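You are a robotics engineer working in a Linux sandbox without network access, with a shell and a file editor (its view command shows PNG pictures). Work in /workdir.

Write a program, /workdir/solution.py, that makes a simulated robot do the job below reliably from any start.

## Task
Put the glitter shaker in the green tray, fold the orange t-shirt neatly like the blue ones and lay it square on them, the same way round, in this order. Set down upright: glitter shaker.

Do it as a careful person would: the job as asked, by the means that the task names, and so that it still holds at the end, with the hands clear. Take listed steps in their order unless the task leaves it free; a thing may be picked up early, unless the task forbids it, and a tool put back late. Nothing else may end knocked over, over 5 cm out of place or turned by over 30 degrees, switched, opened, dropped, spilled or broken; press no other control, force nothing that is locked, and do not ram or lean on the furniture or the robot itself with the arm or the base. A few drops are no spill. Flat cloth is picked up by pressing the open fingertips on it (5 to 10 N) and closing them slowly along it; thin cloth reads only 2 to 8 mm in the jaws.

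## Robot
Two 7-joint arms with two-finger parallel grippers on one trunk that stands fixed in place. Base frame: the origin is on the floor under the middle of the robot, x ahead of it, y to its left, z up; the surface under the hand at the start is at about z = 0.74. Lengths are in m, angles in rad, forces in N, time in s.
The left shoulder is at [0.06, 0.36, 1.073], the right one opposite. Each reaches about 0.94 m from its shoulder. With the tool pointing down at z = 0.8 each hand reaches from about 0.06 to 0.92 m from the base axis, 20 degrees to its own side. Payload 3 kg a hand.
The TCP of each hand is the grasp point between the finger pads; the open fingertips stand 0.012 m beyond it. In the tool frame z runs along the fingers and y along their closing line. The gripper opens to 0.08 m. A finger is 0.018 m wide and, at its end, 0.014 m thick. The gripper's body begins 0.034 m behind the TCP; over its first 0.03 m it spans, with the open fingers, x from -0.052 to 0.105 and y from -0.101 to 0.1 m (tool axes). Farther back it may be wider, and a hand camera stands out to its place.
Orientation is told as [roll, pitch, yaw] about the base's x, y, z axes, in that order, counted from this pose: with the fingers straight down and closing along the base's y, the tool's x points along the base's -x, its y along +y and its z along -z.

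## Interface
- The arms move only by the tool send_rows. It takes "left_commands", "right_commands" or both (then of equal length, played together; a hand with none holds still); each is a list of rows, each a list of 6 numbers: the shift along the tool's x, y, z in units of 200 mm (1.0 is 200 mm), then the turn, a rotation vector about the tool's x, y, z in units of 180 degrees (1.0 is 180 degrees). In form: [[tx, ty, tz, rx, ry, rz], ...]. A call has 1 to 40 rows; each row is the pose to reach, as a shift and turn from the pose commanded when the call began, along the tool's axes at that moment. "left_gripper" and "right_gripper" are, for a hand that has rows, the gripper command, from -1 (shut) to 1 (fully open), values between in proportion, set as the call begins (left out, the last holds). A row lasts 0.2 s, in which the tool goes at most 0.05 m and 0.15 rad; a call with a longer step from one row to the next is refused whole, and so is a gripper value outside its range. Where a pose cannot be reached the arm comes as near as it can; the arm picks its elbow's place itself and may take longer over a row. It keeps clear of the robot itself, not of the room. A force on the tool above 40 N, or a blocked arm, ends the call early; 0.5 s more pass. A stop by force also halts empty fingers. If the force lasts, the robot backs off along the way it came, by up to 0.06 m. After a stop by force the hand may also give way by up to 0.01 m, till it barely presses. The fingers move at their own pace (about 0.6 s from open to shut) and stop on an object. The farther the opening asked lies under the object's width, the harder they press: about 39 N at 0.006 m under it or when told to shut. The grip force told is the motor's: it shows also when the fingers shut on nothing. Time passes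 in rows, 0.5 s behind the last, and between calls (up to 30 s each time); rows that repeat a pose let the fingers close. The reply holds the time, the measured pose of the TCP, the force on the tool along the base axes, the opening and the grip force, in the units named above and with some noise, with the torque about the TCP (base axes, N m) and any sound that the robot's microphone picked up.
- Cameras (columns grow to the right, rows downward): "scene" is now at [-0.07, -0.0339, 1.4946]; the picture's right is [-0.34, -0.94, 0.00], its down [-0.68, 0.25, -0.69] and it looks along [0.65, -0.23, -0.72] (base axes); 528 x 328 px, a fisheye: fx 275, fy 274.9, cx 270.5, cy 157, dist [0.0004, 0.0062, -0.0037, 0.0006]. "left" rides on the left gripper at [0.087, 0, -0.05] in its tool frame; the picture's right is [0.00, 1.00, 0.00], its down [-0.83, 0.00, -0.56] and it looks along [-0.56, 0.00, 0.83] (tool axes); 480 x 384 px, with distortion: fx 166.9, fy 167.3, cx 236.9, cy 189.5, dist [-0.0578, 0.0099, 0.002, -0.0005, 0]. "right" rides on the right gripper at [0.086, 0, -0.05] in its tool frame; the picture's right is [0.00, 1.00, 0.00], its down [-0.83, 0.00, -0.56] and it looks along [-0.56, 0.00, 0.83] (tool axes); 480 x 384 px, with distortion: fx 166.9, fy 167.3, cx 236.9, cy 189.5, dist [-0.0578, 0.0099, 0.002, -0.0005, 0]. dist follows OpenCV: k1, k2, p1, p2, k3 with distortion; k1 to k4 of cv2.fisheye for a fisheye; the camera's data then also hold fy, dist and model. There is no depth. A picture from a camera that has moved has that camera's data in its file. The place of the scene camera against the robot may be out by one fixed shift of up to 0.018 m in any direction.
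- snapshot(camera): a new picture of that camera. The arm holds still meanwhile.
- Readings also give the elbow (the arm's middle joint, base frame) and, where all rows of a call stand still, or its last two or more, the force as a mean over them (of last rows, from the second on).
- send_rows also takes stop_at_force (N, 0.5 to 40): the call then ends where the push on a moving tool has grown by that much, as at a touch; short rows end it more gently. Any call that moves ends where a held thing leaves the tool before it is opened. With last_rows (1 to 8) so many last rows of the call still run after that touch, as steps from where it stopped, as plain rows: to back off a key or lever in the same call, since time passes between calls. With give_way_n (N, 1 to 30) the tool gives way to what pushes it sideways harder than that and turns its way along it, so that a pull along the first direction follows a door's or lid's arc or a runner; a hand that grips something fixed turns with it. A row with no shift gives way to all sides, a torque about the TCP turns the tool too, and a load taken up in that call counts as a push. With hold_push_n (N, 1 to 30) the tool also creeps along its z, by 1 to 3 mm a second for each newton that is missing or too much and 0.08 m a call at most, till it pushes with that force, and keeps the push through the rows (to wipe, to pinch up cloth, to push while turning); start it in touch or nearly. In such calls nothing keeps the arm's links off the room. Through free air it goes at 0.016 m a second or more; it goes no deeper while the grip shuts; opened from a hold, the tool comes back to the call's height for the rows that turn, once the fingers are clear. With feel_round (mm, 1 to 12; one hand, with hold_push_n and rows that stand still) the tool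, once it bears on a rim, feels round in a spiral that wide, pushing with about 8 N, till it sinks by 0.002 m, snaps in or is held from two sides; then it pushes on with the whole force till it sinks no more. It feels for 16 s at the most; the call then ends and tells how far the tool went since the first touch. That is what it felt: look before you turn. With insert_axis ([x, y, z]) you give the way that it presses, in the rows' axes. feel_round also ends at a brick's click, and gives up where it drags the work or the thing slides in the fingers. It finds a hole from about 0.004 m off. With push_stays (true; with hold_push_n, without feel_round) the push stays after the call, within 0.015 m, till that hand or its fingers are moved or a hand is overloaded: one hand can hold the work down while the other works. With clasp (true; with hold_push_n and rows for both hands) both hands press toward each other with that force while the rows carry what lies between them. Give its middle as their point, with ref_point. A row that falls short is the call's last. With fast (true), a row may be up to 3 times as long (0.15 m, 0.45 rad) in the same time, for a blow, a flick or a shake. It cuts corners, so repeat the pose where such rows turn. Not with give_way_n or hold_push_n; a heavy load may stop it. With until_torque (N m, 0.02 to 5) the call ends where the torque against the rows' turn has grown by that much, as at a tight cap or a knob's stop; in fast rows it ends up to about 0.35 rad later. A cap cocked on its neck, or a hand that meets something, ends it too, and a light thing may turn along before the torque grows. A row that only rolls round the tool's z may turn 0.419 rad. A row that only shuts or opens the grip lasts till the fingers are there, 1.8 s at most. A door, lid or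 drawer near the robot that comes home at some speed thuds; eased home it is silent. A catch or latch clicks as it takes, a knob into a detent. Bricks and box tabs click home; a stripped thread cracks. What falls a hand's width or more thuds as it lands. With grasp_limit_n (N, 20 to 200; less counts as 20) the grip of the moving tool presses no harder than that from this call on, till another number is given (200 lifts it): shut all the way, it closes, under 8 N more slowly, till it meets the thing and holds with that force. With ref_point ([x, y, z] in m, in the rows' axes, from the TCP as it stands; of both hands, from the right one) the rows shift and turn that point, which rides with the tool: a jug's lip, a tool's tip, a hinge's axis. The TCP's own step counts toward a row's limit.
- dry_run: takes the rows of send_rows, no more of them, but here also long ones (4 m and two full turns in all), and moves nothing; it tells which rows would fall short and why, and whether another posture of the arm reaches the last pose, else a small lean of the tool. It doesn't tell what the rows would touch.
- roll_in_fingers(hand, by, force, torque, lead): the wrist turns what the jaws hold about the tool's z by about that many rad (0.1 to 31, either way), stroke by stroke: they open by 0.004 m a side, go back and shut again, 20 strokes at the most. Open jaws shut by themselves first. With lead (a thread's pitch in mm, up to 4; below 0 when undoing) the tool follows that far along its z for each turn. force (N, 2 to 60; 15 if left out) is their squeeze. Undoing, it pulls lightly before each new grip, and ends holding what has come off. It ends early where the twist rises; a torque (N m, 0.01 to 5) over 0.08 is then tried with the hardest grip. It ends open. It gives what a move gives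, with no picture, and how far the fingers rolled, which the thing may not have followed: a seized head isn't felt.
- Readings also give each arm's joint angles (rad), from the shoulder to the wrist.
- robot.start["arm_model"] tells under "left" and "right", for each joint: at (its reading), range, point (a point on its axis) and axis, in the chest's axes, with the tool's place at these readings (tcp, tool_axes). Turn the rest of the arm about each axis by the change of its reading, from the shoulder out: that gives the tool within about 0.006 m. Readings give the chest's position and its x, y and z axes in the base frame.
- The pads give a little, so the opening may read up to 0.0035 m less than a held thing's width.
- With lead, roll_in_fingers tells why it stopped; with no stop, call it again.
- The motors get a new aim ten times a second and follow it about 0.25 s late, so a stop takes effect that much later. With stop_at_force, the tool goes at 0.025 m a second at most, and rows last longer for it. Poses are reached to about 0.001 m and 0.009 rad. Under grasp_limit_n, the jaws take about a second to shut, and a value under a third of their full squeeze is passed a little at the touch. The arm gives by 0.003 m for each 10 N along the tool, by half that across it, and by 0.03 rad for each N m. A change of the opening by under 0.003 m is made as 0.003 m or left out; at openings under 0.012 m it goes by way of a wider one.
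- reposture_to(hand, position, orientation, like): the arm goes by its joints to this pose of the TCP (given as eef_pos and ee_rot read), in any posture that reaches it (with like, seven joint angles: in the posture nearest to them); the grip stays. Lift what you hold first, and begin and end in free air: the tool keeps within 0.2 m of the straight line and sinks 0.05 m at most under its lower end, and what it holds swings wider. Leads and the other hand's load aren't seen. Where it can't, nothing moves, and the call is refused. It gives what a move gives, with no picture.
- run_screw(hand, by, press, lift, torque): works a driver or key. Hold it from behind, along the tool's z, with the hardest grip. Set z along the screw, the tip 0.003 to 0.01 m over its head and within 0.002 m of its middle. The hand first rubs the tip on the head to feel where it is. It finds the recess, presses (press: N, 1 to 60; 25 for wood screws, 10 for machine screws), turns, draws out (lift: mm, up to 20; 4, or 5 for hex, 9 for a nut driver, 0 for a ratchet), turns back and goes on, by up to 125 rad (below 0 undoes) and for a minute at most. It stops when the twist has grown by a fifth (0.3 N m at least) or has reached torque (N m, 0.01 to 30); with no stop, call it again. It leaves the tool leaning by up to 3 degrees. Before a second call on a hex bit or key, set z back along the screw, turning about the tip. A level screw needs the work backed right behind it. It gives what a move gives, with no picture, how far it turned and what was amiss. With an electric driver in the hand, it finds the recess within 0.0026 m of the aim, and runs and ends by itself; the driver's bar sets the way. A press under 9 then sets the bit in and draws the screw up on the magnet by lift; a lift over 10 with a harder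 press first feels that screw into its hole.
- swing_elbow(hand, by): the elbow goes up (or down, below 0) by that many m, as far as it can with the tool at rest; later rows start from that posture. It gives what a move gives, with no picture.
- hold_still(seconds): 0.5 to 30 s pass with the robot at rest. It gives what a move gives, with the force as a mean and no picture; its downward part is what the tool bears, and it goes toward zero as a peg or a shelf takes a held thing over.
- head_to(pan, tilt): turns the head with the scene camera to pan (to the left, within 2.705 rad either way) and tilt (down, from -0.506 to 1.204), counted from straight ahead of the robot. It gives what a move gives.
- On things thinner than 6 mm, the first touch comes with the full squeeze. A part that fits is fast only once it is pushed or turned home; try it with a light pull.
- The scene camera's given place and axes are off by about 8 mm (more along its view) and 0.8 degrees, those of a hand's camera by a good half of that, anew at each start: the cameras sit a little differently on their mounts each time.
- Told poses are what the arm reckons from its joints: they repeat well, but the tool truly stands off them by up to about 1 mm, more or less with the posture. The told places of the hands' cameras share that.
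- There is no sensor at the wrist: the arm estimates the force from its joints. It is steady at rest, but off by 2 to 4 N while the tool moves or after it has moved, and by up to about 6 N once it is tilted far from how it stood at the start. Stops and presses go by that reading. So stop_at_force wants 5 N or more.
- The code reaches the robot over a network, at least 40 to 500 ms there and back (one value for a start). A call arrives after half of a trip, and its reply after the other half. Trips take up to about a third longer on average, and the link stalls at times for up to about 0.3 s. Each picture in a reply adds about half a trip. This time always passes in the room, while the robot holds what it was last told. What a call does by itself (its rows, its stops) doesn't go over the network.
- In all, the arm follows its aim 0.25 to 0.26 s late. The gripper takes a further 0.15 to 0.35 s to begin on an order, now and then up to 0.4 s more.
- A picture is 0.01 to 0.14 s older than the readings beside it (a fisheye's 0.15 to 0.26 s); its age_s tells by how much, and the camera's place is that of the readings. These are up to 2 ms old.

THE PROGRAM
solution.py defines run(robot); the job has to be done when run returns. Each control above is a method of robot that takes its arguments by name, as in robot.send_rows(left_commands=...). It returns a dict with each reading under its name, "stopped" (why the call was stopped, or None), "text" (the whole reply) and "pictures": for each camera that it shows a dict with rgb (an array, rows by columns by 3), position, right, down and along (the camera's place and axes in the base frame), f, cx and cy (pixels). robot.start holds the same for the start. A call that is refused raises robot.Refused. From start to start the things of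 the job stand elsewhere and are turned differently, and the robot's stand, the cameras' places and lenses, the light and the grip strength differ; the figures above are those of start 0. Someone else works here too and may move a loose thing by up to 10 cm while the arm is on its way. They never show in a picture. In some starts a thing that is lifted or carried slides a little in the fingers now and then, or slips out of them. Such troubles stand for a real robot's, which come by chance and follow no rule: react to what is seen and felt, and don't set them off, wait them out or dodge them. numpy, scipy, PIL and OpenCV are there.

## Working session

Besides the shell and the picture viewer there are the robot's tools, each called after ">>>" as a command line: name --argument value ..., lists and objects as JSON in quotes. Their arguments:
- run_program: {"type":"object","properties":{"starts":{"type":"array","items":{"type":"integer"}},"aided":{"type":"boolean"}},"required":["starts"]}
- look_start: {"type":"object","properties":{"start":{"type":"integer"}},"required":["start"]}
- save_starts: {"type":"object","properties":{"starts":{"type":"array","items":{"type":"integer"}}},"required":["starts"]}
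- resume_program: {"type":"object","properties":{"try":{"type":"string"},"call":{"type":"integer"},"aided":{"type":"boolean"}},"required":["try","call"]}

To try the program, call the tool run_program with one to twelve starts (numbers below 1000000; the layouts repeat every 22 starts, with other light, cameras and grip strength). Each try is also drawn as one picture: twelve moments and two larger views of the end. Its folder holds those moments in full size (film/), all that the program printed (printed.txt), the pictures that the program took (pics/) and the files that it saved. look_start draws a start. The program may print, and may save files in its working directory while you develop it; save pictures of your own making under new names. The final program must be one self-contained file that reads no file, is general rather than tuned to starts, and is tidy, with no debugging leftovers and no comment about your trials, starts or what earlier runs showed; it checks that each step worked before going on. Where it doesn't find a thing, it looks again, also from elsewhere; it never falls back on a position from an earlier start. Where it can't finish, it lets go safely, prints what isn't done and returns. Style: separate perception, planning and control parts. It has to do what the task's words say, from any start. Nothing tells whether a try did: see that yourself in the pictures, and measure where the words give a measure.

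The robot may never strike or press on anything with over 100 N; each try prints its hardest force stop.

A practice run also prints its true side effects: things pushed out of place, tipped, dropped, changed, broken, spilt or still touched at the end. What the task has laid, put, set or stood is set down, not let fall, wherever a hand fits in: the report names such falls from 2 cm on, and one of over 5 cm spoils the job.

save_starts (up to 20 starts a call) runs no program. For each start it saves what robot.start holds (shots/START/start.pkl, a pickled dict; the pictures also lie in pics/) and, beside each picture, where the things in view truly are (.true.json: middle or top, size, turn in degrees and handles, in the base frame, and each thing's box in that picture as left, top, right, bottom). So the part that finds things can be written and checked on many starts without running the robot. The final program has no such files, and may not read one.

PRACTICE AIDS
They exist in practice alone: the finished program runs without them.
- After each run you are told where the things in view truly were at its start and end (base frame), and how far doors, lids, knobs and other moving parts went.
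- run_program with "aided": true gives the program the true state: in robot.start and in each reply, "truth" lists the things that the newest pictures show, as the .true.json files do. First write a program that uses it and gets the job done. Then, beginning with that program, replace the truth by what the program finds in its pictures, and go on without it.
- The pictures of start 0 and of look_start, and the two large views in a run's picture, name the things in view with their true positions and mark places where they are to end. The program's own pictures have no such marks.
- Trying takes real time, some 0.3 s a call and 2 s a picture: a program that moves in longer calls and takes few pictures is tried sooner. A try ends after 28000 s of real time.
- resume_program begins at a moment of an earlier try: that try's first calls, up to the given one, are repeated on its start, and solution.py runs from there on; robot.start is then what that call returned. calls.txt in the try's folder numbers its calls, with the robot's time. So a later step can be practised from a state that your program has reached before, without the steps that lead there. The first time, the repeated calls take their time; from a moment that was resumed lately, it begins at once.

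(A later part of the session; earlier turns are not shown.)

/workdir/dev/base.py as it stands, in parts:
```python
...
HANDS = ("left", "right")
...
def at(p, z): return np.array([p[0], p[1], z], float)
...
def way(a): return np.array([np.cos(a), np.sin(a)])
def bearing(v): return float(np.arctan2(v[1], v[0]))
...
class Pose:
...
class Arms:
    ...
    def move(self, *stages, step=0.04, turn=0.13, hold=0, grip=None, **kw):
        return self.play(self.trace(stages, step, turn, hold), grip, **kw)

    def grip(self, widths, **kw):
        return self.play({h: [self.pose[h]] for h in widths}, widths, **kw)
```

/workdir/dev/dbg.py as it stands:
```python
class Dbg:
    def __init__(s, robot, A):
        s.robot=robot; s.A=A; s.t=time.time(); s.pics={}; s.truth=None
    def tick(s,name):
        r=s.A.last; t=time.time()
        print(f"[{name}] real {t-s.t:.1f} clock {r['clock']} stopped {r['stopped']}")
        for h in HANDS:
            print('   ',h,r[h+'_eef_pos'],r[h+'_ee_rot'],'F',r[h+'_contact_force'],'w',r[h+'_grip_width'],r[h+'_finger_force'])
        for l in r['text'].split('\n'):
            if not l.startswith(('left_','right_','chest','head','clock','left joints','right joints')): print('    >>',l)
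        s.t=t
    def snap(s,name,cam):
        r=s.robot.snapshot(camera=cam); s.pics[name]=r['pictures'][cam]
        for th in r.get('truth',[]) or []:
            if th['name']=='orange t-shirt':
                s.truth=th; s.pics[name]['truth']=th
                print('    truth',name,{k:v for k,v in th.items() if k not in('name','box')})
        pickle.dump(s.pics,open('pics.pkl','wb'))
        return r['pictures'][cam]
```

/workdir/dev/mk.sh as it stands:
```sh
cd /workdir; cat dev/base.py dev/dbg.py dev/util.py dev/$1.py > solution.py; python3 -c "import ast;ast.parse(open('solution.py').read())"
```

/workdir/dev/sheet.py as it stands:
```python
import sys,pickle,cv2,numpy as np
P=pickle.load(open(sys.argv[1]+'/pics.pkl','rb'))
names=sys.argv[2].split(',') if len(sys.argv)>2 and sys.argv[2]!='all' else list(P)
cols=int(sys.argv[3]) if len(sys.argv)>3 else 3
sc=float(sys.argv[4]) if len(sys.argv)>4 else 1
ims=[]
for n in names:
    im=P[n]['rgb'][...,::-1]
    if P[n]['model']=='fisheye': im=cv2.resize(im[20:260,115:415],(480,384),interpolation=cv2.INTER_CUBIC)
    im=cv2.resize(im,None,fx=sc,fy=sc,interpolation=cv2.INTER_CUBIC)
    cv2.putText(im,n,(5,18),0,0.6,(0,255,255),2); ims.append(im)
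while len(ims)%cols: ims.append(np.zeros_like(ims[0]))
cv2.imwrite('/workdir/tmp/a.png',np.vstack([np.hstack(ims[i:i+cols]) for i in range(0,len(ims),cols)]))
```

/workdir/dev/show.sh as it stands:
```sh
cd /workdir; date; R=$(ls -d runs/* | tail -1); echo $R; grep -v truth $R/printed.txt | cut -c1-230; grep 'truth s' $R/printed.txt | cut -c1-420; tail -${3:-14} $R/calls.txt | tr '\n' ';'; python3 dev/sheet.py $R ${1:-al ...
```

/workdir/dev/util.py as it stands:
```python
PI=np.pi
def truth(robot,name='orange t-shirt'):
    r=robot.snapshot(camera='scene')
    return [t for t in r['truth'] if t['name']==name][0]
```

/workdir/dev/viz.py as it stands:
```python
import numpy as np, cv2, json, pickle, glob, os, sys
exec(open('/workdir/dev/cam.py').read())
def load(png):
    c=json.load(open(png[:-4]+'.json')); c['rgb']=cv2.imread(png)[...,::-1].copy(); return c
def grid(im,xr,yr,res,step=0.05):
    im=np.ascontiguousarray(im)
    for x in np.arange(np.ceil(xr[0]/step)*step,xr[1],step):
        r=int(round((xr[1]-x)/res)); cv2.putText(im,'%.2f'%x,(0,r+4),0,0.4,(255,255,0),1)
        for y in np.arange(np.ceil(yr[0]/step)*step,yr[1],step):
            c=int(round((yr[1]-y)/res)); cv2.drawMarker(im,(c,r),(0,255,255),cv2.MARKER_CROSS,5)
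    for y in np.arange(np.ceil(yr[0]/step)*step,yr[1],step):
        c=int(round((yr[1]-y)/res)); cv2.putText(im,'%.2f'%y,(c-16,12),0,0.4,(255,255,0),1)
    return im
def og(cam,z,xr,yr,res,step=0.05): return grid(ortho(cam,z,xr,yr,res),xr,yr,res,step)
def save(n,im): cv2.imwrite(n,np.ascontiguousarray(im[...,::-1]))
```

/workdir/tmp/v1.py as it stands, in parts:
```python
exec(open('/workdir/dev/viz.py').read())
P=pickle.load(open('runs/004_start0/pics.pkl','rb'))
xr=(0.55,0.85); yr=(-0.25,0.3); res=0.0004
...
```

>>> resume_program --try "runs/007_start0" --call 23 --aided true

```text
start 0: the program ran to its end; ended at 85 s after 24 calls; force stops 0; side effects: none; picture: runs/011_start0/film.png
truly, at the start (base frame, m): glitter shaker middle [0.706, -0.282, 0.766], turned 119.0 degrees; green tray top [0.74, 0.353, 0.744], turned -93.0 degrees; orange t-shirt middle [0.704, 0.06, 0.75], its own corners (two of the hem, then the upper outer ends) [[0.644, 0.157, 0.767], [0.622, 0.117, 0.742], [0.71, 0.245, 0.758], [0.664, -0.209, 0.741]], the middle of its top edge [0.67, -0.019, 0.772], 42% lying open; small tray middle [0.74, 0.353, 0.752], turned -93.0 degrees
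truly, at the end (base frame, m): glitter shaker middle [0.746, 0.376, 0.77], turned 120.0 degrees; green tray top [0.741, 0.361, 0.744], turned -91.0 degrees; orange t-shirt middle [0.712, 0.025, 0.748], its own corners (two of the hem, then the upper outer ends) [[0.8, -0.186, 0.747], [0.58, -0.215, 0.754], [0.722, 0.157, 0.767], [0.926, 0.125, 0.746]], the middle of its top edge [0.701, 0.072, 0.748], 59% lying open; folded blue t-shirt middle [0.719, -0.49, 0.771], turned -92.0 degrees; folded blue t-shirt middle [0.728, -0.501, 0.75], turned -95.0 degrees
2, -0.221, 1.17], [0.96, 0.104, 1.073]], 'top_z': 1.281, 'own_corners': [[0.868, -0.187, 0.863], [0.885, -0.216, 1.154], [0.877, 0.161, 1.277], [0.896, 0.129, 0.765]], 'lies_open': 0.15, 'neck': [0.953, 0.091, 1.023]}
[lay] real 19.7 clock 72.2 stopped None
    left [0.5496, 0.1596, 0.8993] [0.002, -0.005, -1.568] F [-1.7, -0.1, 0.0] w 0.0023 39.1
    right [0.5503, -0.2043, 0.8154] [0.002, 0.002, 1.567] F [-0.7, -1.7, 1.1] w 0.0025 11.7
    truth s5 {'centre': [0.695, 0.026, 0.761], 'corners': [[0.93, 0.154, 0.75], [0.549, 0.167, 0.888], [0.55, -0.22, 0.802], [0.816, -0.178, 0.742]], 'top_z': 0.905, 'own_corners': [[0.8, -0.186, 0.747], [0.554, -0.216, 0.781], [0.55, 0.159, 0.902], [0.926, 0.125, 0.746]], 'lies_open': 0.65, 'neck': [0.698, 0.073, 0.748]}
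    truth l5 {'centre': [0.695, 0.026, 0.761], 'corners': [[0.93, 0.154, 0.75], [0.55, 0.167, 0.888], [0.55, -0.22, 0.802], [0.816, -0.178, 0.742]], 'top_z': 0.905, 'own_corners': [[0.8, -0.186, 0.747], [0.554, -0.216, 0.781], [0.55, 0.159, 0.902], [0.926, 0.125, 0.746]], 'lies_open': 0.65, 'neck': [0.698, 0.073, 0.748]}
    truth r5 {'centre': [0.695, 0.026, 0.761], 'corners': [[0.93, 0.154, 0.75], [0.549, 0.167, 0.888], [0.55, -0.22, 0.802], [0.816, -0.178, 0.742]], 'top_z': 0.905, 'own_corners': [[0.8, -0.186, 0.747], [0.554, -0.216, 0.781], [0.55, 0.159, 0.902], [0.926, 0.125, 0.746]], 'lies_open': 0.65, 'neck': [0.698, 0.073, 0.748]}
[fold] real 19.0 clock 74.9 stopped None
    left [0.7046, 0.1592, 0.7711] [0.002, -0.003, -1.568] F [-1.2, 0.5, 0.1] w 0.0023 38.9
    right [0.61, -0.2045, 0.7645] [0.002, 0.002, 1.567] F [-0.3, -0.4, 1.3] w 0.0025 12.4
[look] real 37.3 clock 85.0 stopped None
    left [0.6206, 0.0508, 1.0501] [0.002, 0.298, 0.007] F [-0.1, -0.1, -1.2] w 0.0403 0.0
    right [0.5002, -0.4004, 1.0492] [0.002, 0.0, 1.567] F [0.2, -0.5, 0.0] w 0.0395 0.0
    truth l8 {'centre': [0.712, 0.025, 0.748], 'corners': [[0.6, 0.169, 0.759], [0.561, -0.21, 0.743], [0.816, -0.178, 0.742], [0.93, 0.153, 0.75]], 'top_z': 0.777, 'own_corners': [[0.8, -0.186, 0.747], [0.58, -0.215, 0.754], [0.722, 0.157, 0.767], [0.926, 0.125, 0.746]], 'lies_open': 0.59, 'neck': [0.701, 0.072, 0.748]}
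    truth s8 {'centre': [0.712, 0.025, 0.748], 'corners': [[0.6, 0.169, 0.759], [0.561, -0.21, 0.743], [0.816, -0.178, 0.742], [0.93, 0.153, 0.75]], 'top_z': 0.777, 'own_corners': [[0.8, -0.186, 0.747], [0.58, -0.215, 0.754], [0.722, 0.157, 0.767], [0.926, 0.125, 0.746]], 'lies_open': 0.59, 'neck': [0.701, 0.072, 0.748]}
```

```bash
bash /workdir/dev/show.sh all 3 26
```

```text
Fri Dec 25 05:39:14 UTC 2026
runs/011_start0
[lay] real 42.9 clock 47.0 stopped None
    left [0.8597, 0.1895, 0.831] [0.129, -0.028, -1.575] F [-0.8, 0.0, 0.4] w 0.0023 39.1
    right [0.8596, -0.2897, 0.829] [-0.057, -0.005, 1.574] F [0.0, -0.1, 0.4] w 0.0046 39.6
[open] real 17.9 clock 49.4 stopped None
    left [0.8597, 0.1895, 0.831] [0.129, -0.028, -1.575] F [-0.9, 0.1, 0.3] w 0.0023 39.0
    right [0.8792, -0.2803, 0.7738] [-0.208, -0.026, 1.576] F [0.8, -0.3, 0.9] w 0.0395 0.1
[look] real 20.5 clock 53.3 stopped None
    left [0.8596, 0.1898, 0.831] [0.136, -0.028, -1.574] F [-0.1, 0.0, -0.9] w 0.0023 39.3
    right [0.5495, 0.03, 0.9205] [0.002, 0.002, 0.0] F [0.2, 0.1, -0.3] w 0.0296 0.1
[touch] real 14.5 clock 55.5 stopped None
    left [0.8597, 0.1897, 0.831] [0.136, -0.028, -1.574] F [0.0, 0.8, -0.9] w 0.0023 39.4
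    right [0.5249, 0.0734, 0.7549] [0.0, 0.002, 0.068] F [0.2, -0.2, 5.0] w 0.0296 0.0
[shut] real 25.0 clock 61.2 stopped None
    left [0.8596, 0.1898, 0.8312] [0.136, -0.028, -1.574] F [0.0, 0.9, -0.8] w 0.0023 39.2
    right [0.5251, 0.0738, 0.7548] [0.0, -0.001, 0.066] F [-0.6, -1.0, 6.4] w 0.0027 12.8
[hang] real 23.4 clock 65.3 stopped None
    left [0.7198, 0.1602, 1.2944] [0.141, -0.047, -1.575] F [-0.1, 0.5, 0.1] w 0.0023 38.5
    right [0.72, -0.2062, 1.2094] [0.003, -0.003, 1.573] F [0.0, -0.9, 1.2] w 0.0025 12.3
[far] real 13.0 clock 68.0 stopped None
    left [0.8793, 0.1609, 1.2741] [0.723, -0.162, -1.632] F [-0.3, 2.6, -0.6] w 0.0023 39.0
    right [0.88, -0.2061, 1.1903] [-0.498, -0.093, 1.595] F [0.5, 0.0, 0.9] w 0.0025 11.9
[lay] real 19.7 clock 72.2 stopped None
    left [0.5496, 0.1596, 0.8993] [0.002, -0.005, -1.568] F [-1.7, -0.1, 0.0] w 0.0023 39.1
    right [0.5503, -0.2043, 0.8154] [0.002, 0.002, 1.567] F [-0.7, -1.7, 1.1] w 0.0025 11.7
[fold] real 19.0 clock 74.9 stopped None
    left [0.7046, 0.1592, 0.7711] [0.002, -0.003, -1.568] F [-1.2, 0.5, 0.1] w 0.0023 38.9
    right [0.61, -0.2045, 0.7645] [0.002, 0.002, 1.567] F [-0.3, -0.4, 1.3] w 0.0025 12.4
[look] real 37.3 clock 85.0 stopped None
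    left [0.6206, 0.0508, 1.0501] [0.002, 0.298, 0.007] F [-0.1, -0.1, -1.2] w 0.0403 0.0
    right [0.5002, -0.4004, 1.0492] [0.002, 0.0, 1.567] F [0.2, -0.5, 0.0] w 0.0395 0.0
    truth s0 {'centre': [0.754, -0.071, 0.762], 'corners': [[0.861, 0.196, 0.82], [0.51, 0.097, 0.748], [0.53, -0.254, 0.745], [0.862, -0.311, 0.818]], 'top_z': 0.839, 'own_corners': [[0.53, -0.254, 0.745], [0.512, 0.088, 0.742], [0.86, 0.189, 0.833], [0.859, -0.296, 0.82]], 'lies_open': 0.75, 'neck': [0.809, -0.079, 0.746]}
    truth s1 {'centre': [0.758, -0.067, 0.752], 'corners': [[0.861, 0.197, 0.82], [0.51, 0.097, 0.748], [0.535, -0.255, 0.745], [0.9, -0.303, 0.744]], 'top_z': 0.839, 'own_corners': [[0.535, -0.255, 0.745], [0.512, 0.088, 0.742], [0.859, 0.189, 0.833], [0.885, -0.292, 0.745]], 'lies_open': 0.76, 'neck': [0.809, -0.073, 0.746]}
    truth s3 {'centre': [0.72, 0.024, 1.033], 'corners': [[0.721, 0.167, 1.283], [0.664, -0.187, 0.863], [0.721, -0.223, 1.188], [0.803, 0.117, 0.986]], 'top_z': 1.302, 'own_corners': [[0.686, -0.195, 0.88], [0.717, -0.218, 1.173], [0.72, 0.159, 1.297], [0.73, 0.124, 0.778]], 'lies_open': 0.16, 'neck': [0.793, 0.099, 1.035]}
    truth s4 {'centre': [0.89, 0.026, 1.019], 'corners': [[0.883, 0.167, 1.27], [0.844, -0.18, 0.842], [0.892, -0.221, 1.17], [0.96, 0.104, 1.073]], 'top_z': 1.281, 'own_corners': [[0.868, -0.187, 0.863], [0.885, -0.216, 1.154], [0.877, 0.161, 1.277], [0.896, 0.129, 0.765]], 'lies_open': 0.15, 'neck': [0.953, 0.091, 1.023]}
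    truth s5 {'centre': [0.695, 0.026, 0.761], 'corners': [[0.93, 0.154, 0.75], [0.549, 0.167, 0.888], [0.55, -0.22, 0.802], [0.816, -0.178, 0.742]], 'top_z': 0.905, 'own_corners': [[0.8, -0.186, 0.747], [0.554, -0.216, 0.781], [0.55, 0.159, 0.902], [0.926, 0.125, 0.746]], 'lies_open': 0.65, 'neck': [0.698, 0.073, 0.748]}
    truth s8 {'centre': [0.712, 0.025, 0.748], 'corners': [[0.6, 0.169, 0.759], [0.561, -0.21, 0.743], [0.816, -0.178, 0.742], [0.93, 0.153, 0.75]], 'top_z': 0.777, 'own_corners': [[0.8, -0.186, 0.747], [0.58, -0.215, 0.754], [0.722, 0.157, 0.767], [0.926, 0.125, 0.746]], 'lies_open': 0.59, 'neck': [0.701, 0.072, 0.748]}
22 38.6 s send_rows;23 40.2 s send_rows;24 47.0 s send_rows;25 47.1 s snapshot;26 48.2 s send_rows;27 49.4 s send_rows;28 53.3 s send_rows;29 53.4 s snapshot;30 53.5 s snapshot;31 55.5 s send_rows;32 55.6 s snapshot;33 61.2 s send_rows;34 61.2 s snapshot;35 65.3 s send_rows;36 65.3 s snapshot;37 68.0 s send_rows;38 68.1 s snapshot;39 72.2 s send_rows;40 72.3 s snapshot;41 72.4 s snapshot;42 72.5 s snapshot;43 74.9 s send_rows;44 81.2 s send_rows;45 85.0 s send_rows;46 85.1 s snapshot;47 85.2 s snapshot;
```

View /workdir/tmp/a.png

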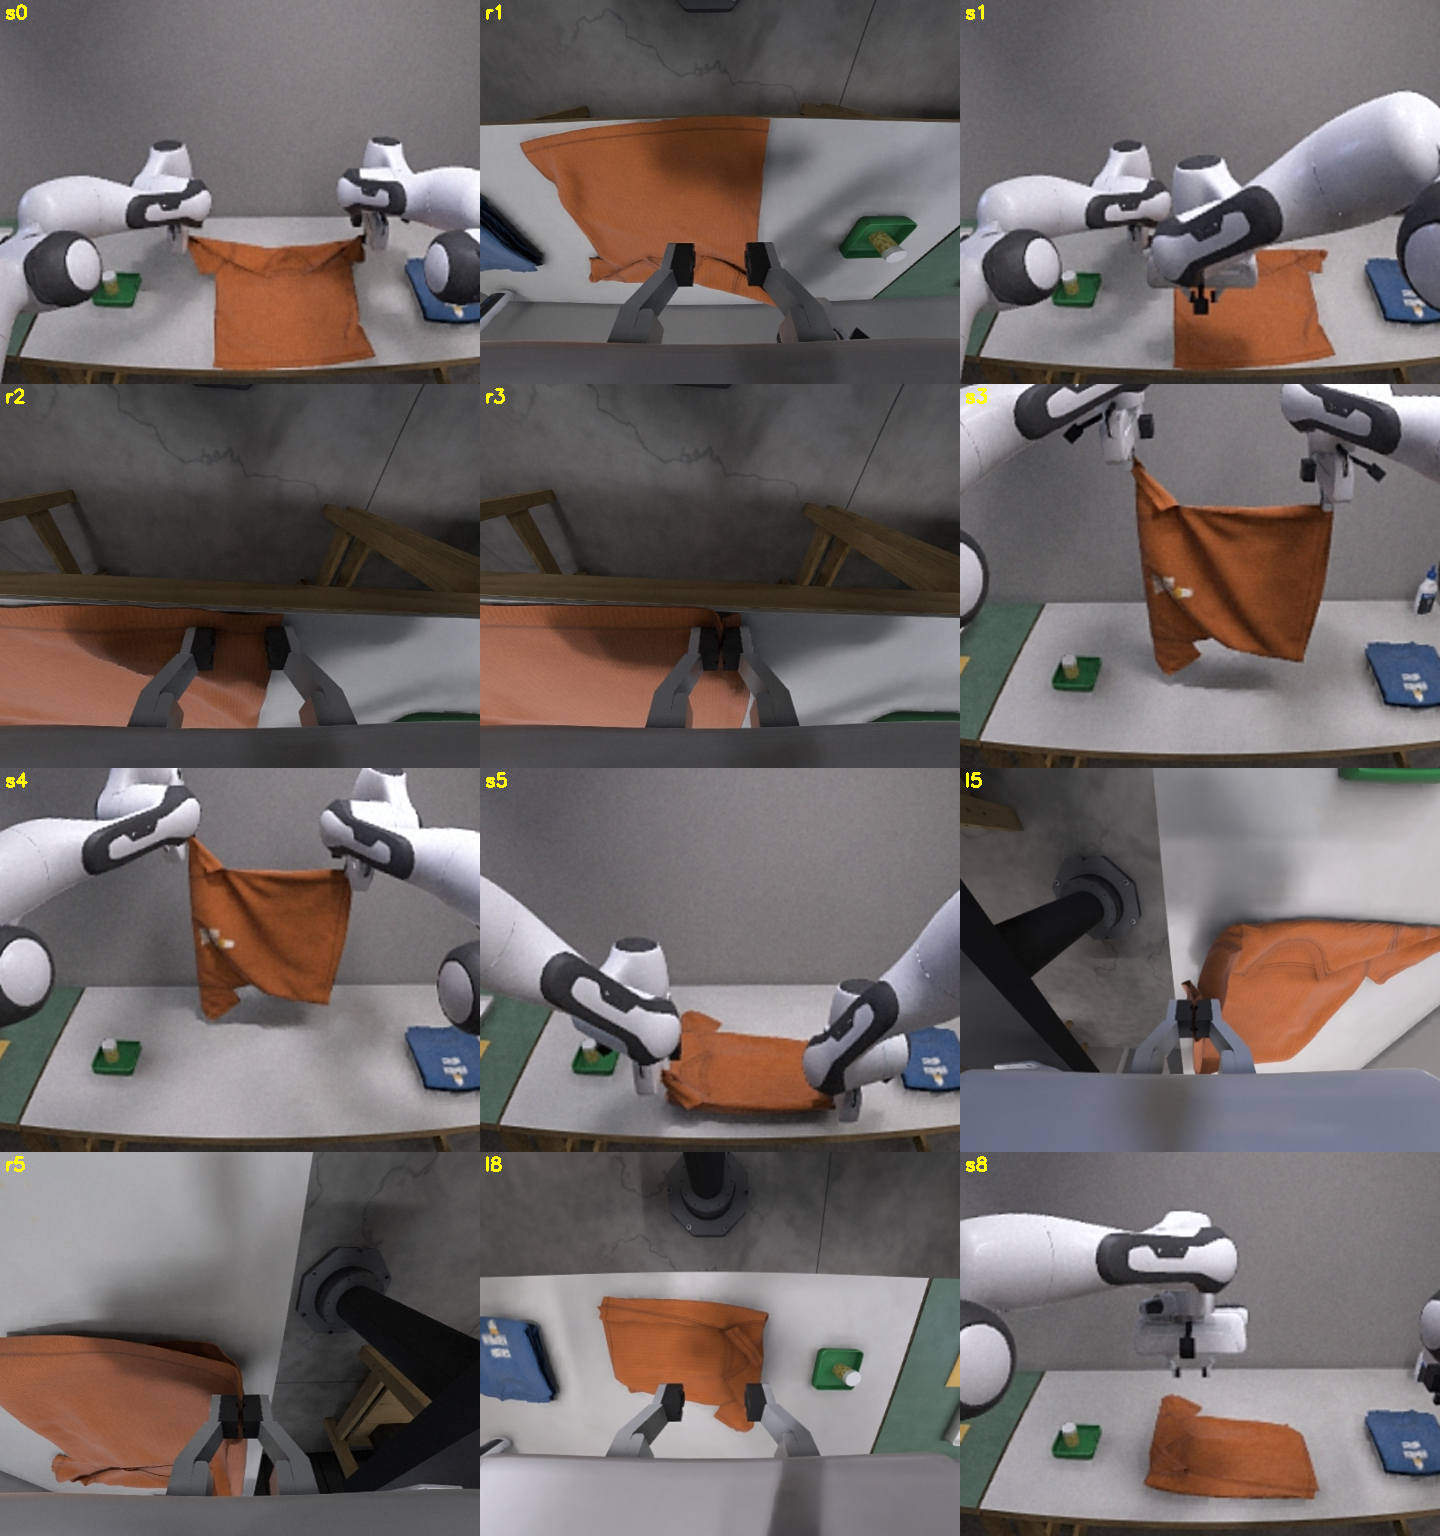

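```bash
cd /workdir; cat > dev/e8.py <<'E'
def run(robot):
    A = Arms(robot); D=Dbg(robot,A)
    GC=np.array([0.385,0.255]); GB=np.array([0.012,0.158])
    span=np.linalg.norm(GC-GB); a0=np.arctan2(GC[1]-GB[1],GC[0]-GB[0])
    def hang(tau,x=0.72,z=1.30,**k):
        a=a0-tau
        return dict(left=Pose([x,0.17,z],-PI/2),right=Pose([x,0.17-span*np.cos(a),z-span*np.sin(a)],PI/2),**k)
    for i,t in enumerate((28,19,12)):
        A.move(hang(np.radians(t)),step=0.025,hold=3); D.tick('t%d'%t); D.snap('s%d'%i,'scene')
        D.snap('l%d'%i,'left')
    # flat frame: u along +y, v along -x
    O=np.array([0.66,-0.235])
    def flat(q): return O+np.array([-q[1],q[0]])
    def roll(tau,d,**k):
        n=np.array([-np.sin(tau),np.cos(tau)])
        out={}
        for h,G,yaw in (('left',GC,-PI/2),('right',GB,PI/2)):
            hh=(G-np.array([0.235,d]))@n
            out[h]=Pose(at(flat(G-n*hh),0.745+hh),yaw)
        return dict(out,**k)
    T=np.radians(12)
    A.move(roll(T,-0.24,step=0.03)); D.tick('start'); D.snap('s3','scene')
    A.move(roll(T,-0.05),roll(T/2,0.03),roll(0,0.105),step=0.035); D.tick('laid'); D.snap('s4','scene'); D.snap('l4','left')
    def over(s,**k):
        out={}
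        for h,G,yaw in (('left',GC,-PI/2),('right',GB,PI/2)):
            r=G[1]-0.105
            out[h]=Pose(at(flat([G[0],0.105-r*np.sin(s)]),max(0.745+r*np.cos(s)*0.9,0.768)),yaw)
        return dict(out,**k)
    A.move(over(0.5),over(1.0),over(1.4),step=0.03); D.tick('fold')
    A.grip({'left':0.03,'right':0.03}); D.tick('open')
    A.move({h:Pose(A.pose[h].p+[0,0,0.1],A.pose[h].yaw) for h in HANDS},
           dict(left=Pose([0.74,0.05,1.05],0,[-0.3,0]),right=Pose([0.5,-0.4,1.05],PI/2)),step=0.048,grip={'left':0.03}); D.tick('look')
    D.snap('l8','left'); D.snap('s8','scene')
E
bash dev/mk.sh e8
```

```text
(no output)
```

>>> resume_program --try "runs/011_start0" --call 35 --aided true

```text
start 0: the program ran to its end; ended at 87 s after 19 calls; force stops 0; side effects: none; picture: runs/012_start0/film.png
truly, at the start (base frame, m): glitter shaker middle [0.706, -0.282, 0.766], turned 119.0 degrees; green tray top [0.74, 0.353, 0.744], turned -93.0 degrees; orange t-shirt middle [0.704, 0.06, 0.75], its own corners (two of the hem, then the upper outer ends) [[0.644, 0.157, 0.767], [0.622, 0.117, 0.742], [0.71, 0.245, 0.758], [0.664, -0.209, 0.741]], the middle of its top edge [0.67, -0.019, 0.772], 42% lying open; small tray middle [0.74, 0.353, 0.752], turned -93.0 degrees
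truly, at the end (base frame, m): glitter shaker middle [0.746, 0.376, 0.77], turned 120.0 degrees; green tray top [0.741, 0.361, 0.744], turned -91.0 degrees; orange t-shirt middle [0.72, 0.024, 0.747], its own corners (two of the hem, then the upper outer ends) [[0.844, -0.192, 0.75], [0.589, -0.23, 0.754], [0.716, 0.149, 0.773], [0.841, 0.084, 0.743]], the middle of its top edge [0.706, 0.235, 0.742], 70% lying open; folded blue t-shirt middle [0.719, -0.49, 0.771], turned -92.0 degrees; folded blue t-shirt middle [0.728, -0.501, 0.75], turned -95.0 degrees; small tray middle [0.741, 0.361, 0.752], turned -91.0 degrees
k': [0.925, 0.235, 0.939]}
[laid] real 24.0 clock 79.7 stopped None
    left [0.5554, 0.1506, 0.8937] [0.005, 0.004, -1.569] F [-0.1, -0.7, 0.0] w 0.0023 39.2
    right [0.556, -0.2224, 0.7981] [-0.002, -0.003, 1.567] F [0.3, -0.9, 1.0] w 0.0025 12.3
    truth s4 {'centre': [0.704, 0.025, 0.76], 'corners': [[0.866, 0.19, 0.746], [0.555, 0.158, 0.883], [0.556, -0.238, 0.785], [0.853, -0.187, 0.752]], 'top_z': 0.901, 'own_corners': [[0.843, -0.193, 0.751], [0.561, -0.232, 0.764], [0.556, 0.15, 0.896], [0.841, 0.084, 0.743]], 'lies_open': 0.77, 'neck': [0.706, 0.235, 0.742]}
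    truth l4 {'centre': [0.704, 0.025, 0.76], 'corners': [[0.866, 0.19, 0.746], [0.555, 0.158, 0.883], [0.556, -0.238, 0.785], [0.853, -0.187, 0.752]], 'top_z': 0.901, 'own_corners': [[0.843, -0.193, 0.751], [0.561, -0.232, 0.764], [0.556, 0.15, 0.896], [0.841, 0.084, 0.743]], 'lies_open': 0.77, 'neck': [0.706, 0.235, 0.742]}
[fold] real 16.2 clock 82.1 stopped None
    left [0.7042, 0.1508, 0.7673] [0.005, 0.003, -1.567] F [-1.2, -0.8, 0.2] w 0.0023 38.9
    right [0.6083, -0.2222, 0.7681] [0.0, -0.003, 1.567] F [-0.8, -0.4, 0.8] w 0.0025 12.3
[open] real 6.0 clock 83.3 stopped None
    left [0.704, 0.1507, 0.7672] [0.005, 0.003, -1.567] F [-0.8, -0.6, -0.3] w 0.0302 0.1
    right [0.6083, -0.2223, 0.7678] [0.0, -0.003, 1.567] F [-0.8, -0.5, 0.7] w 0.0295 0.0
CUT None ['left hand out of reach, approached as far as the arm can: row 15 (row 15: the arm is stretched; short by 0.015 m and 0.105 rad)']
[look] real 7.4 clock 86.9 stopped None
    left [0.7351, 0.0641, 1.0226] [-0.059, 0.243, -0.236] F [-0.2, -0.8, -1.4] w 0.0302 0.0
    right [0.5087, -0.3858, 1.0359] [0.0, -0.005, 1.567] F [0.9, -1.2, -0.8] w 0.0295 0.2
    >> left hand out of reach, approached as far as the arm can: row 15 (row 15: the arm is stretched; short by 0.015 m and 0.105 rad)
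    truth l8 {'centre': [0.72, 0.024, 0.747], 'corners': [[0.625, 0.232, 0.756], [0.587, -0.239, 0.744], [0.853, -0.186, 0.752], [0.866, 0.19, 0.746]], 'top_z': 0.775, 'own_corners': [[0.844, -0.192, 0.75], [0.589, -0.23, 0.754], [0.716, 0.149, 0.773], [0.841, 0.084, 0.743]], 'lies_open': 0.7, 'neck': [0.706, 0.235, 0.742]}
    truth s8 {'centre': [0.72, 0.024, 0.747], 'corners': [[0.625, 0.232, 0.756], [0.587, -0.239, 0.744], [0.853, -0.186, 0.752], [0.866, 0.19, 0.746]], 'top_z': 0.775, 'own_corners': [[0.844, -0.192, 0.75], [0.589, -0.23, 0.754], [0.716, 0.149, 0.773], [0.841, 0.084, 0.743]], 'lies_open': 0.7, 'neck': [0.706, 0.235, 0.742]}
```

```bash
bash /workdir/dev/show.sh all 3 26
```

```text
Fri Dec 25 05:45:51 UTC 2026
runs/012_start0
[t28] real 10.9 clock 68.1 stopped None
    left [0.7199, 0.1701, 1.2999] [0.155, -0.047, -1.576] F [0.3, 0.8, -0.8] w 0.0023 39.0
    right [0.7201, -0.2042, 1.3891] [-0.371, -0.087, 1.586] F [0.8, -0.2, 0.4] w 0.0025 12.2
[t19] real 12.6 clock 70.2 stopped None
    left [0.7202, 0.17, 1.2999] [0.155, -0.047, -1.576] F [-0.1, -0.3, -0.1] w 0.0023 39.1
    right [0.7204, -0.2138, 1.3293] [-0.194, -0.045, 1.576] F [1.0, -0.5, 0.4] w 0.0025 12.2
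[t12] real 9.8 clock 72.0 stopped None
    left [0.72, 0.1701, 1.2999] [0.155, -0.047, -1.576] F [-1.5, 0.2, -0.3] w 0.0023 38.8
    right [0.72, -0.215, 1.2826] [-0.068, -0.019, 1.572] F [-0.3, -1.6, 1.1] w 0.0025 12.3
[start] real 13.7 clock 74.8 stopped None
    left [0.8479, 0.2448, 1.1986] [0.348, -0.049, -1.583] F [-0.9, 1.4, -0.6] w 0.0023 38.7
    right [0.9284, -0.1324, 1.181] [-0.85, -0.192, 1.655] F [0.2, 0.3, -0.6] w 0.0025 12.5
[laid] real 24.0 clock 79.7 stopped None
    left [0.5554, 0.1506, 0.8937] [0.005, 0.004, -1.569] F [-0.1, -0.7, 0.0] w 0.0023 39.2
    right [0.556, -0.2224, 0.7981] [-0.002, -0.003, 1.567] F [0.3, -0.9, 1.0] w 0.0025 12.3
[fold] real 16.2 clock 82.1 stopped None
    left [0.7042, 0.1508, 0.7673] [0.005, 0.003, -1.567] F [-1.2, -0.8, 0.2] w 0.0023 38.9
    right [0.6083, -0.2222, 0.7681] [0.0, -0.003, 1.567] F [-0.8, -0.4, 0.8] w 0.0025 12.3
[open] real 6.0 clock 83.3 stopped None
    left [0.704, 0.1507, 0.7672] [0.005, 0.003, -1.567] F [-0.8, -0.6, -0.3] w 0.0302 0.1
    right [0.6083, -0.2223, 0.7678] [0.0, -0.003, 1.567] F [-0.8, -0.5, 0.7] w 0.0295 0.0
CUT None ['left hand out of reach, approached as far as the arm can: row 15 (row 15: the arm is stretched; short by 0.015 m and 0.105 rad)']
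[look] real 7.4 clock 86.9 stopped None
    left [0.7351, 0.0641, 1.0226] [-0.059, 0.243, -0.236] F [-0.2, -0.8, -1.4] w 0.0302 0.0
    right [0.5087, -0.3858, 1.0359] [0.0, -0.005, 1.567] F [0.9, -1.2, -0.8] w 0.0295 0.2
    >> left hand out of reach, approached as far as the arm can: row 15 (row 15: the arm is stretched; short by 0.015 m and 0.105 rad)
    truth s0 {'centre': [0.726, -0.052, 1.124], 'corners': [[0.721, 0.177, 1.289], [0.657, -0.236, 1.038], [0.731, -0.276, 1.05], [0.795, 0.13, 1.09]], 'top_z': 1.387, 'own_corners': [[0.743, -0.25, 1.064], [0.725, -0.219, 1.358], [0.72, 0.169, 1.302], [0.757, -0.084, 0.857]], 'lies_open': 0.18, 'neck': [0.768, 0.118, 1.038]}
    truth s1 {'centre': [0.725, -0.027, 1.089], 'corners': [[0.721, 0.177, 1.288], [0.716, -0.272, 0.983], [0.731, -0.264, 0.98], [0.806, 0.137, 1.092]], 'top_z': 1.326, 'own_corners': [[0.737, -0.259, 1.001], [0.72, -0.229, 1.295], [0.72, 0.169, 1.302], [0.744, -0.014, 0.818]], 'lies_open': 0.16, 'neck': [0.782, 0.138, 1.037]}
    truth s2 {'centre': [0.725, -0.004, 1.067], 'corners': [[0.721, 0.177, 1.289], [0.689, -0.241, 0.932], [0.72, -0.238, 1.077], [0.8, 0.165, 0.98]], 'top_z': 1.307, 'own_corners': [[0.714, -0.237, 0.951], [0.717, -0.229, 1.246], [0.72, 0.169, 1.302], [0.739, 0.042, 0.798]], 'lies_open': 0.16, 'neck': [0.79, 0.151, 1.038]}
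    truth s3 {'centre': [0.899, 0.074, 0.969], 'corners': [[0.935, 0.248, 0.881], [0.85, 0.251, 1.193], [0.931, -0.147, 1.176], [0.969, -0.142, 0.879]], 'top_z': 1.205, 'own_corners': [[0.968, -0.143, 0.856], [0.943, -0.142, 1.149], [0.847, 0.244, 1.201], [0.857, 0.097, 0.748]], 'lies_open': 0.15, 'neck': [0.925, 0.235, 0.939]}
    truth s4 {'centre': [0.704, 0.025, 0.76], 'corners': [[0.866, 0.19, 0.746], [0.555, 0.158, 0.883], [0.556, -0.238, 0.785], [0.853, -0.187, 0.752]], 'top_z': 0.901, 'own_corners': [[0.843, -0.193, 0.751], [0.561, -0.232, 0.764], [0.556, 0.15, 0.896], [0.841, 0.084, 0.743]], 'lies_open': 0.77, 'neck': [0.706, 0.235, 0.742]}
    truth s8 {'centre': [0.72, 0.024, 0.747], 'corners': [[0.625, 0.232, 0.756], [0.587, -0.239, 0.744], [0.853, -0.186, 0.752], [0.866, 0.19, 0.746]], 'top_z': 0.775, 'own_corners': [[0.844, -0.192, 0.75], [0.589, -0.23, 0.754], [0.716, 0.149, 0.773], [0.841, 0.084, 0.743]], 'lies_open': 0.7, 'neck': [0.706, 0.235, 0.742]}
29 53.4 s snapshot;30 53.5 s snapshot;31 55.5 s send_rows;32 55.6 s snapshot;33 61.2 s send_rows;34 61.2 s snapshot;35 65.3 s send_rows;36 68.1 s send_rows;37 68.2 s snapshot;38 68.3 s snapshot;39 70.2 s send_rows;40 70.3 s snapshot;41 70.4 s snapshot;42 72.0 s send_rows;43 72.1 s snapshot;44 72.2 s snapshot;45 74.8 s send_rows;46 74.9 s snapshot;47 79.7 s send_rows;48 79.8 s snapshot;49 79.9 s snapshot;50 82.1 s send_rows;51 83.3 s send_rows;52 86.9 s send_rows;53 87.0 s snapshot;54 87.1 s snapshot;
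```

View /workdir/tmp/a.png

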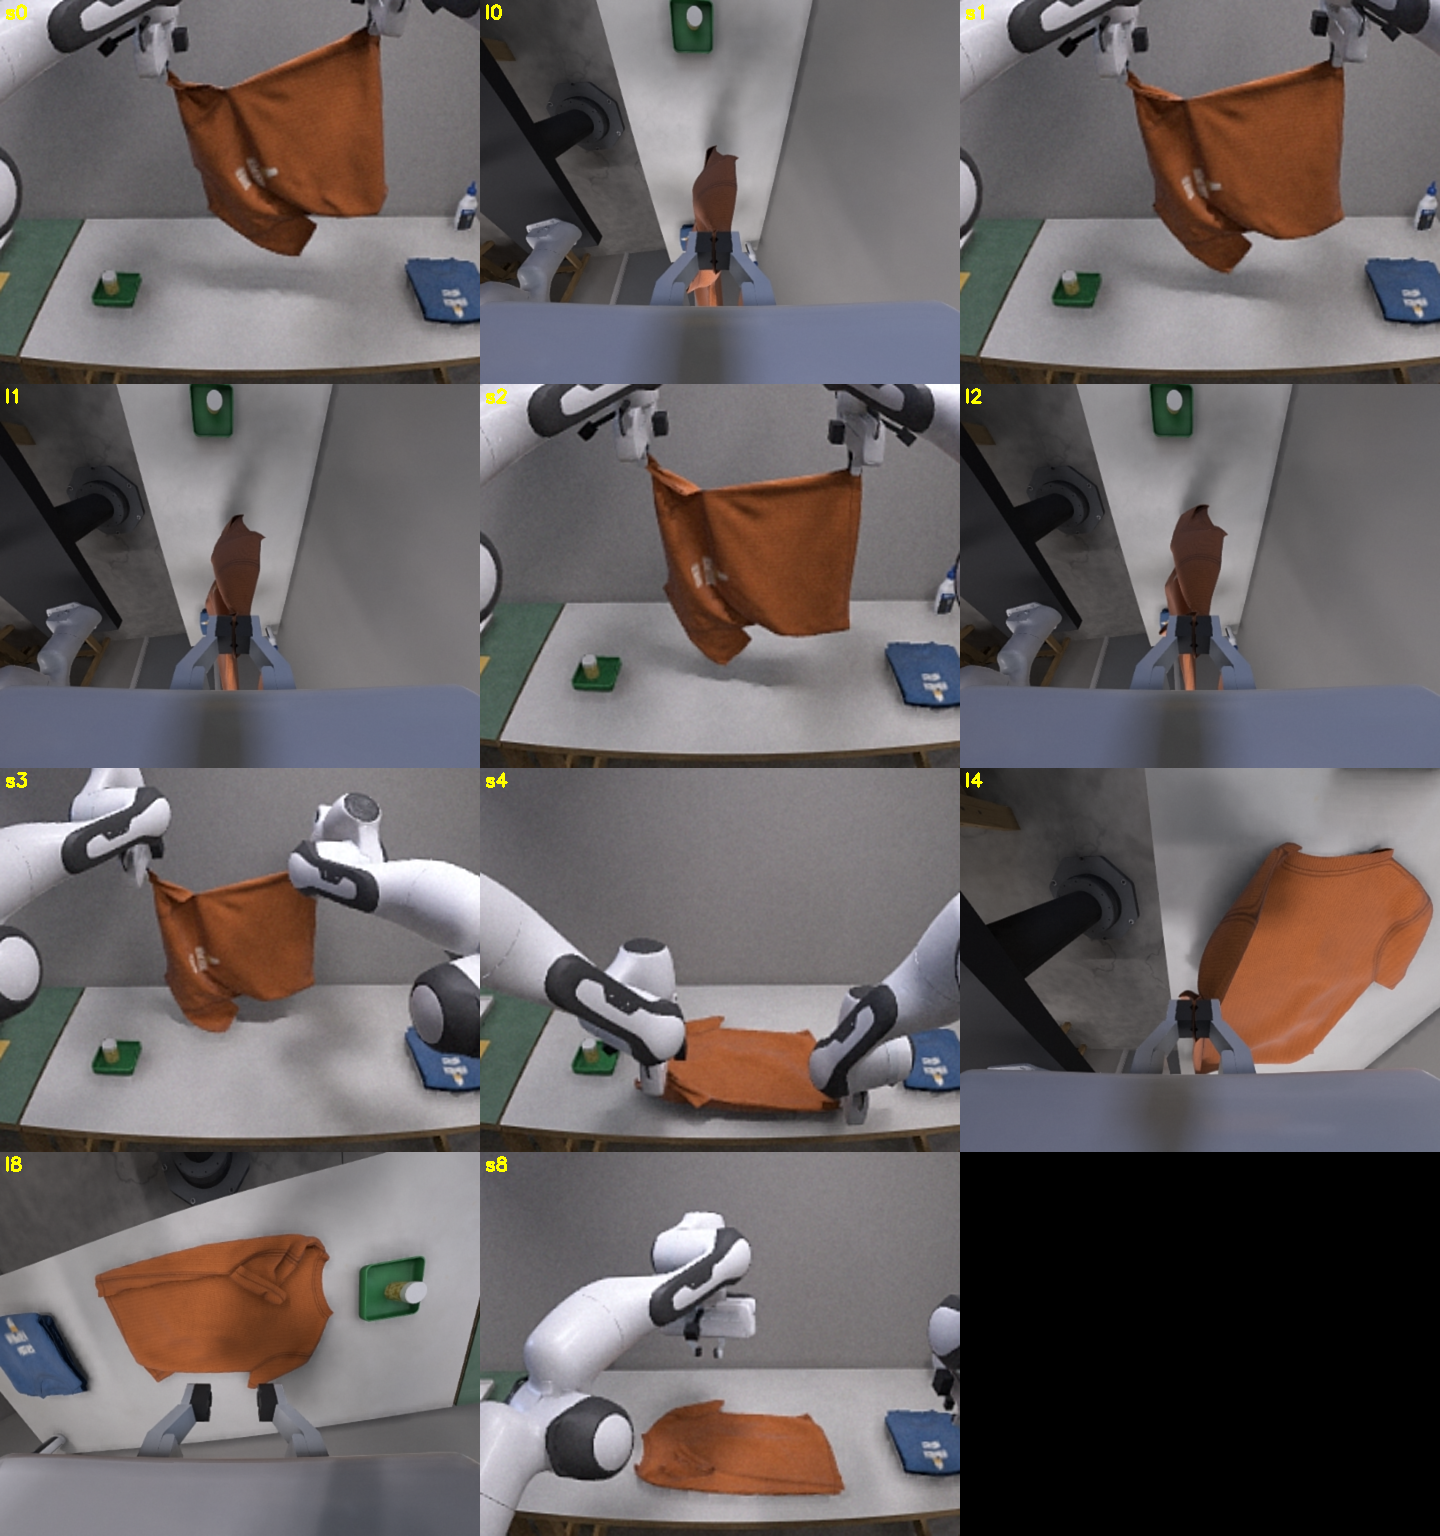

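```bash
cd /workdir; cat > dev/ov.py <<'E'
exec(open('/workdir/dev/viz.py').read())
# usage: ov.py run name[,name] z x0 x1 y0 y1 res
R=glob.glob('/workdir/runs/%s*'%sys.argv[1])[0]
P=pickle.load(open(R+'/pics.pkl','rb'))
z=float(sys.argv[3]); xr=tuple(map(float,sys.argv[4:6])); yr=tuple(map(float,sys.argv[6:8])); res=float(sys.argv[8])
ims=[]
for n in sys.argv[2].split(','):
    im=og(P[n],z,xr,yr,res)
    t=P[n].get('truth')
    if t:
        for l,p in zip('ABCDN',t['own_corners']+[t['neck']]):
            c=(int((yr[1]-p[1])/res),int((xr[1]-p[0])/res)); cv2.circle(im,c,4,(0,0,255),1); cv2.putText(im,l,(c[0]+8,c[1]),0,0.5,(0,0,255),2)
    cv2.putText(im,n,(40,36),0,0.7,(255,255,255),2)
    ims.append(im)
cols=int(sys.argv[9]) if len(sys.argv)>9 else 1
while len(ims)%cols: ims.append(np.zeros_like(ims[0]))
save('/workdir/tmp/b.png',np.vstack([np.hstack(ims[i:i+cols]) for i in range(0,len(ims),cols)]))
E
python3 dev/ov.py 012 l8,l4 0.75 0.5 0.95 -0.32 0.32 0.0006
```

```text
(no output)
```

View /workdir/tmp/b.png

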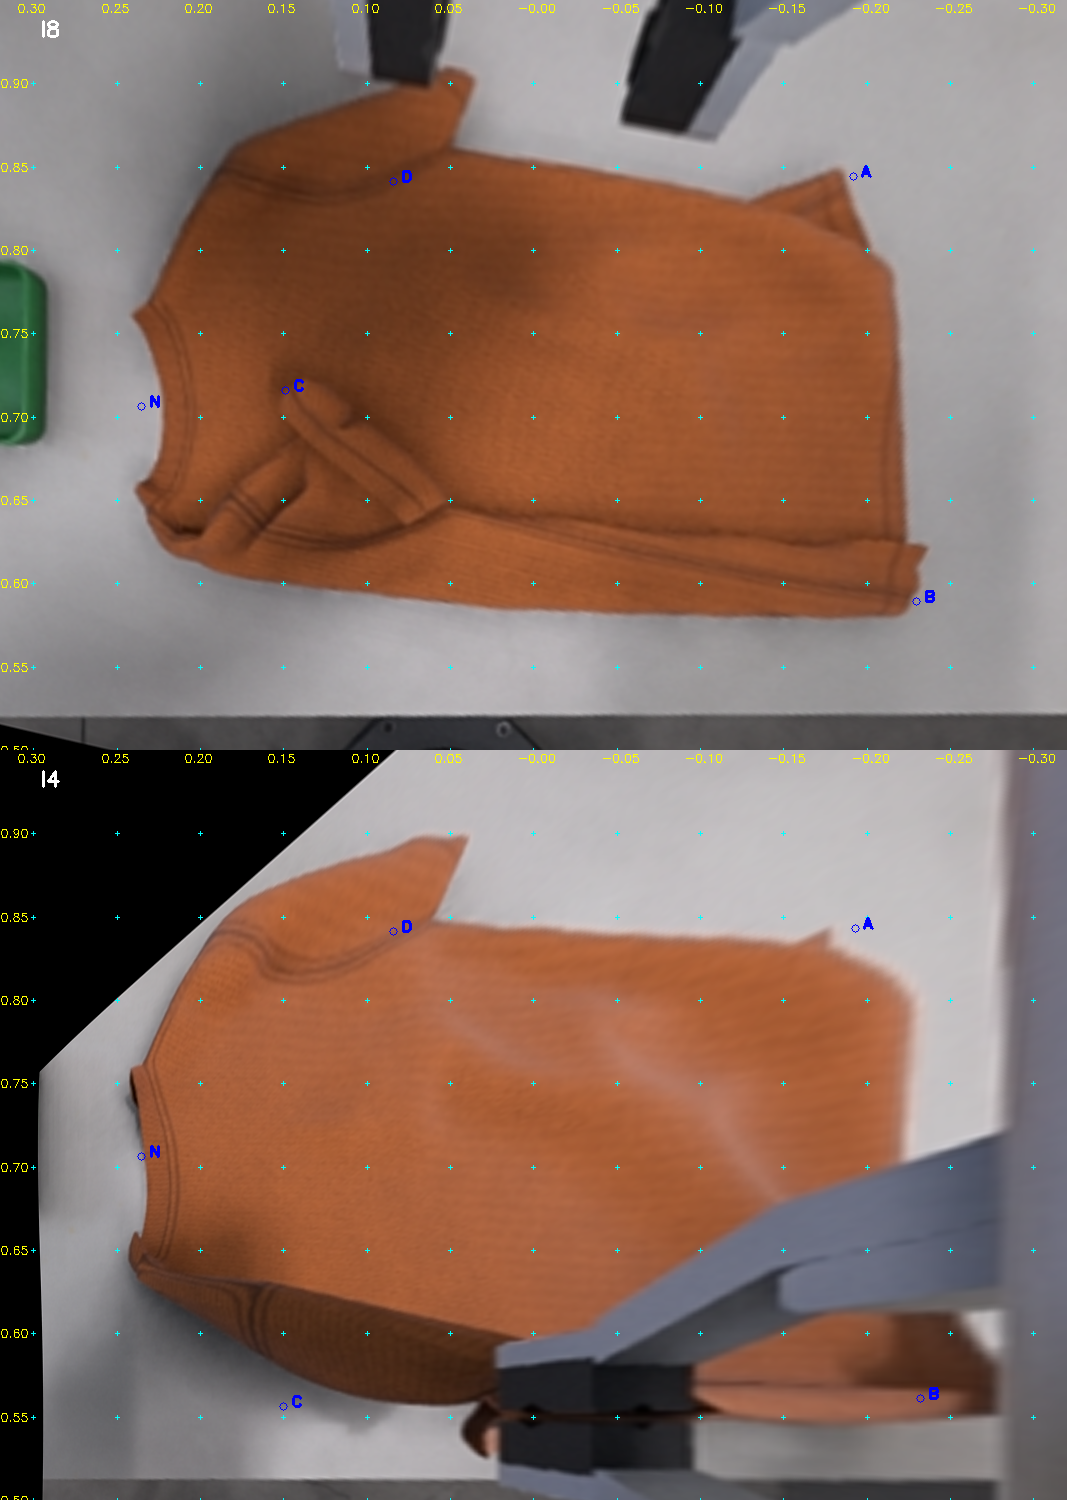

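```bash
cd /workdir; cat > dev/e9.py <<'E'
def run(robot):
    A = Arms(robot); D=Dbg(robot,A)
    GC=np.array([0.385,0.255]); GB=np.array([0.012,0.158])
    span=np.linalg.norm(GC-GB); a0=np.arctan2(GC[1]-GB[1],GC[0]-GB[0])
    def hang(tau,x=0.72,z=1.30,**k):
        a=a0-tau
        return dict(left=Pose([x,0.17,z],-PI/2),right=Pose([x,0.17-span*np.cos(a),z-span*np.sin(a)],PI/2),**k)
    F=dict(O=np.array([0.62,-0.235]),eu=np.array([0.,1.]))
    def flat(q): eu=F['eu']; return F['O']+eu*q[0]+np.array([-eu[1],eu[0]])*q[1]
    def roll(tau,d,dz=0,**k):
        n=np.array([-np.sin(tau),np.cos(tau)])
        out={}
        for h,G,yaw in (('left',GC,-PI/2),('right',GB,PI/2)):
            hh=(G-np.array([0.235,d]))@n
            out[h]=Pose(at(flat(G-n*hh),0.745+hh+dz),yaw)
        return dict(out,**k)
    T=np.radians(10)
    A.move(hang(np.radians(22),step=0.03),roll(T,-0.27,0.05,step=0.035,hold=2)); D.tick('start'); D.snap('s3','scene')
    A.move(roll(T,-0.22,0.03),roll(T,-0.05),roll(T/2,0.05),roll(0,0.105),step=0.04)
    A.move(dict(left=Pose(at(flat(GC),0.78),-PI/2),right=Pose(at(flat(GB),0.77),PI/2)),step=0.03)
    D.tick('laid'); D.snap('s4','scene'); D.snap('l4','left'); D.snap('r4','right')
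    def frame():
        t=D.truth; N=np.array(t['neck'][:2]); Ac=np.array(t['own_corners'][0][:2])
        d=N-Ac; a=bearing(d)-np.arctan2(0.174,0.465); F['eu']=way(a); F['O']=N-0.465*F['eu']
        print('frame',F,np.linalg.norm(d))
    frame()
    def over(s,G2,sg,yaws,**k):
        out={}
        for h,G,yaw in zip(HANDS,G2,yaws):
            r=abs(G[1])-0.108
            out[h]=Pose(at(flat([G[0],sg*(0.108+r*np.cos(s))]),max(0.745+r*np.sin(s)*0.7,0.77)),yaw)
        return dict(out,**k)
    Y=(-PI/2,PI/2)
    A.move(*[over(s,(GC,GB),1,Y) for s in (0.7,1.3,1.9,2.4,2.8)],step=0.03); D.tick('fold')
    A.grip({'left':0.03,'right':0.03}); D.tick('open')
    A.move({h:Pose(A.pose[h].p+[0,0,0.08],A.pose[h].yaw) for h in HANDS},
           dict(left=Pose([0.66,0.12,1.0],0,[-0.1,0]),right=Pose([0.66,-0.3,1.0],0)),step=0.048); D.tick('look')
    D.snap('l5','left'); D.snap('r5','right'); D.snap('s5','scene')
E
bash dev/mk.sh e9
```

```text
(no output)
```

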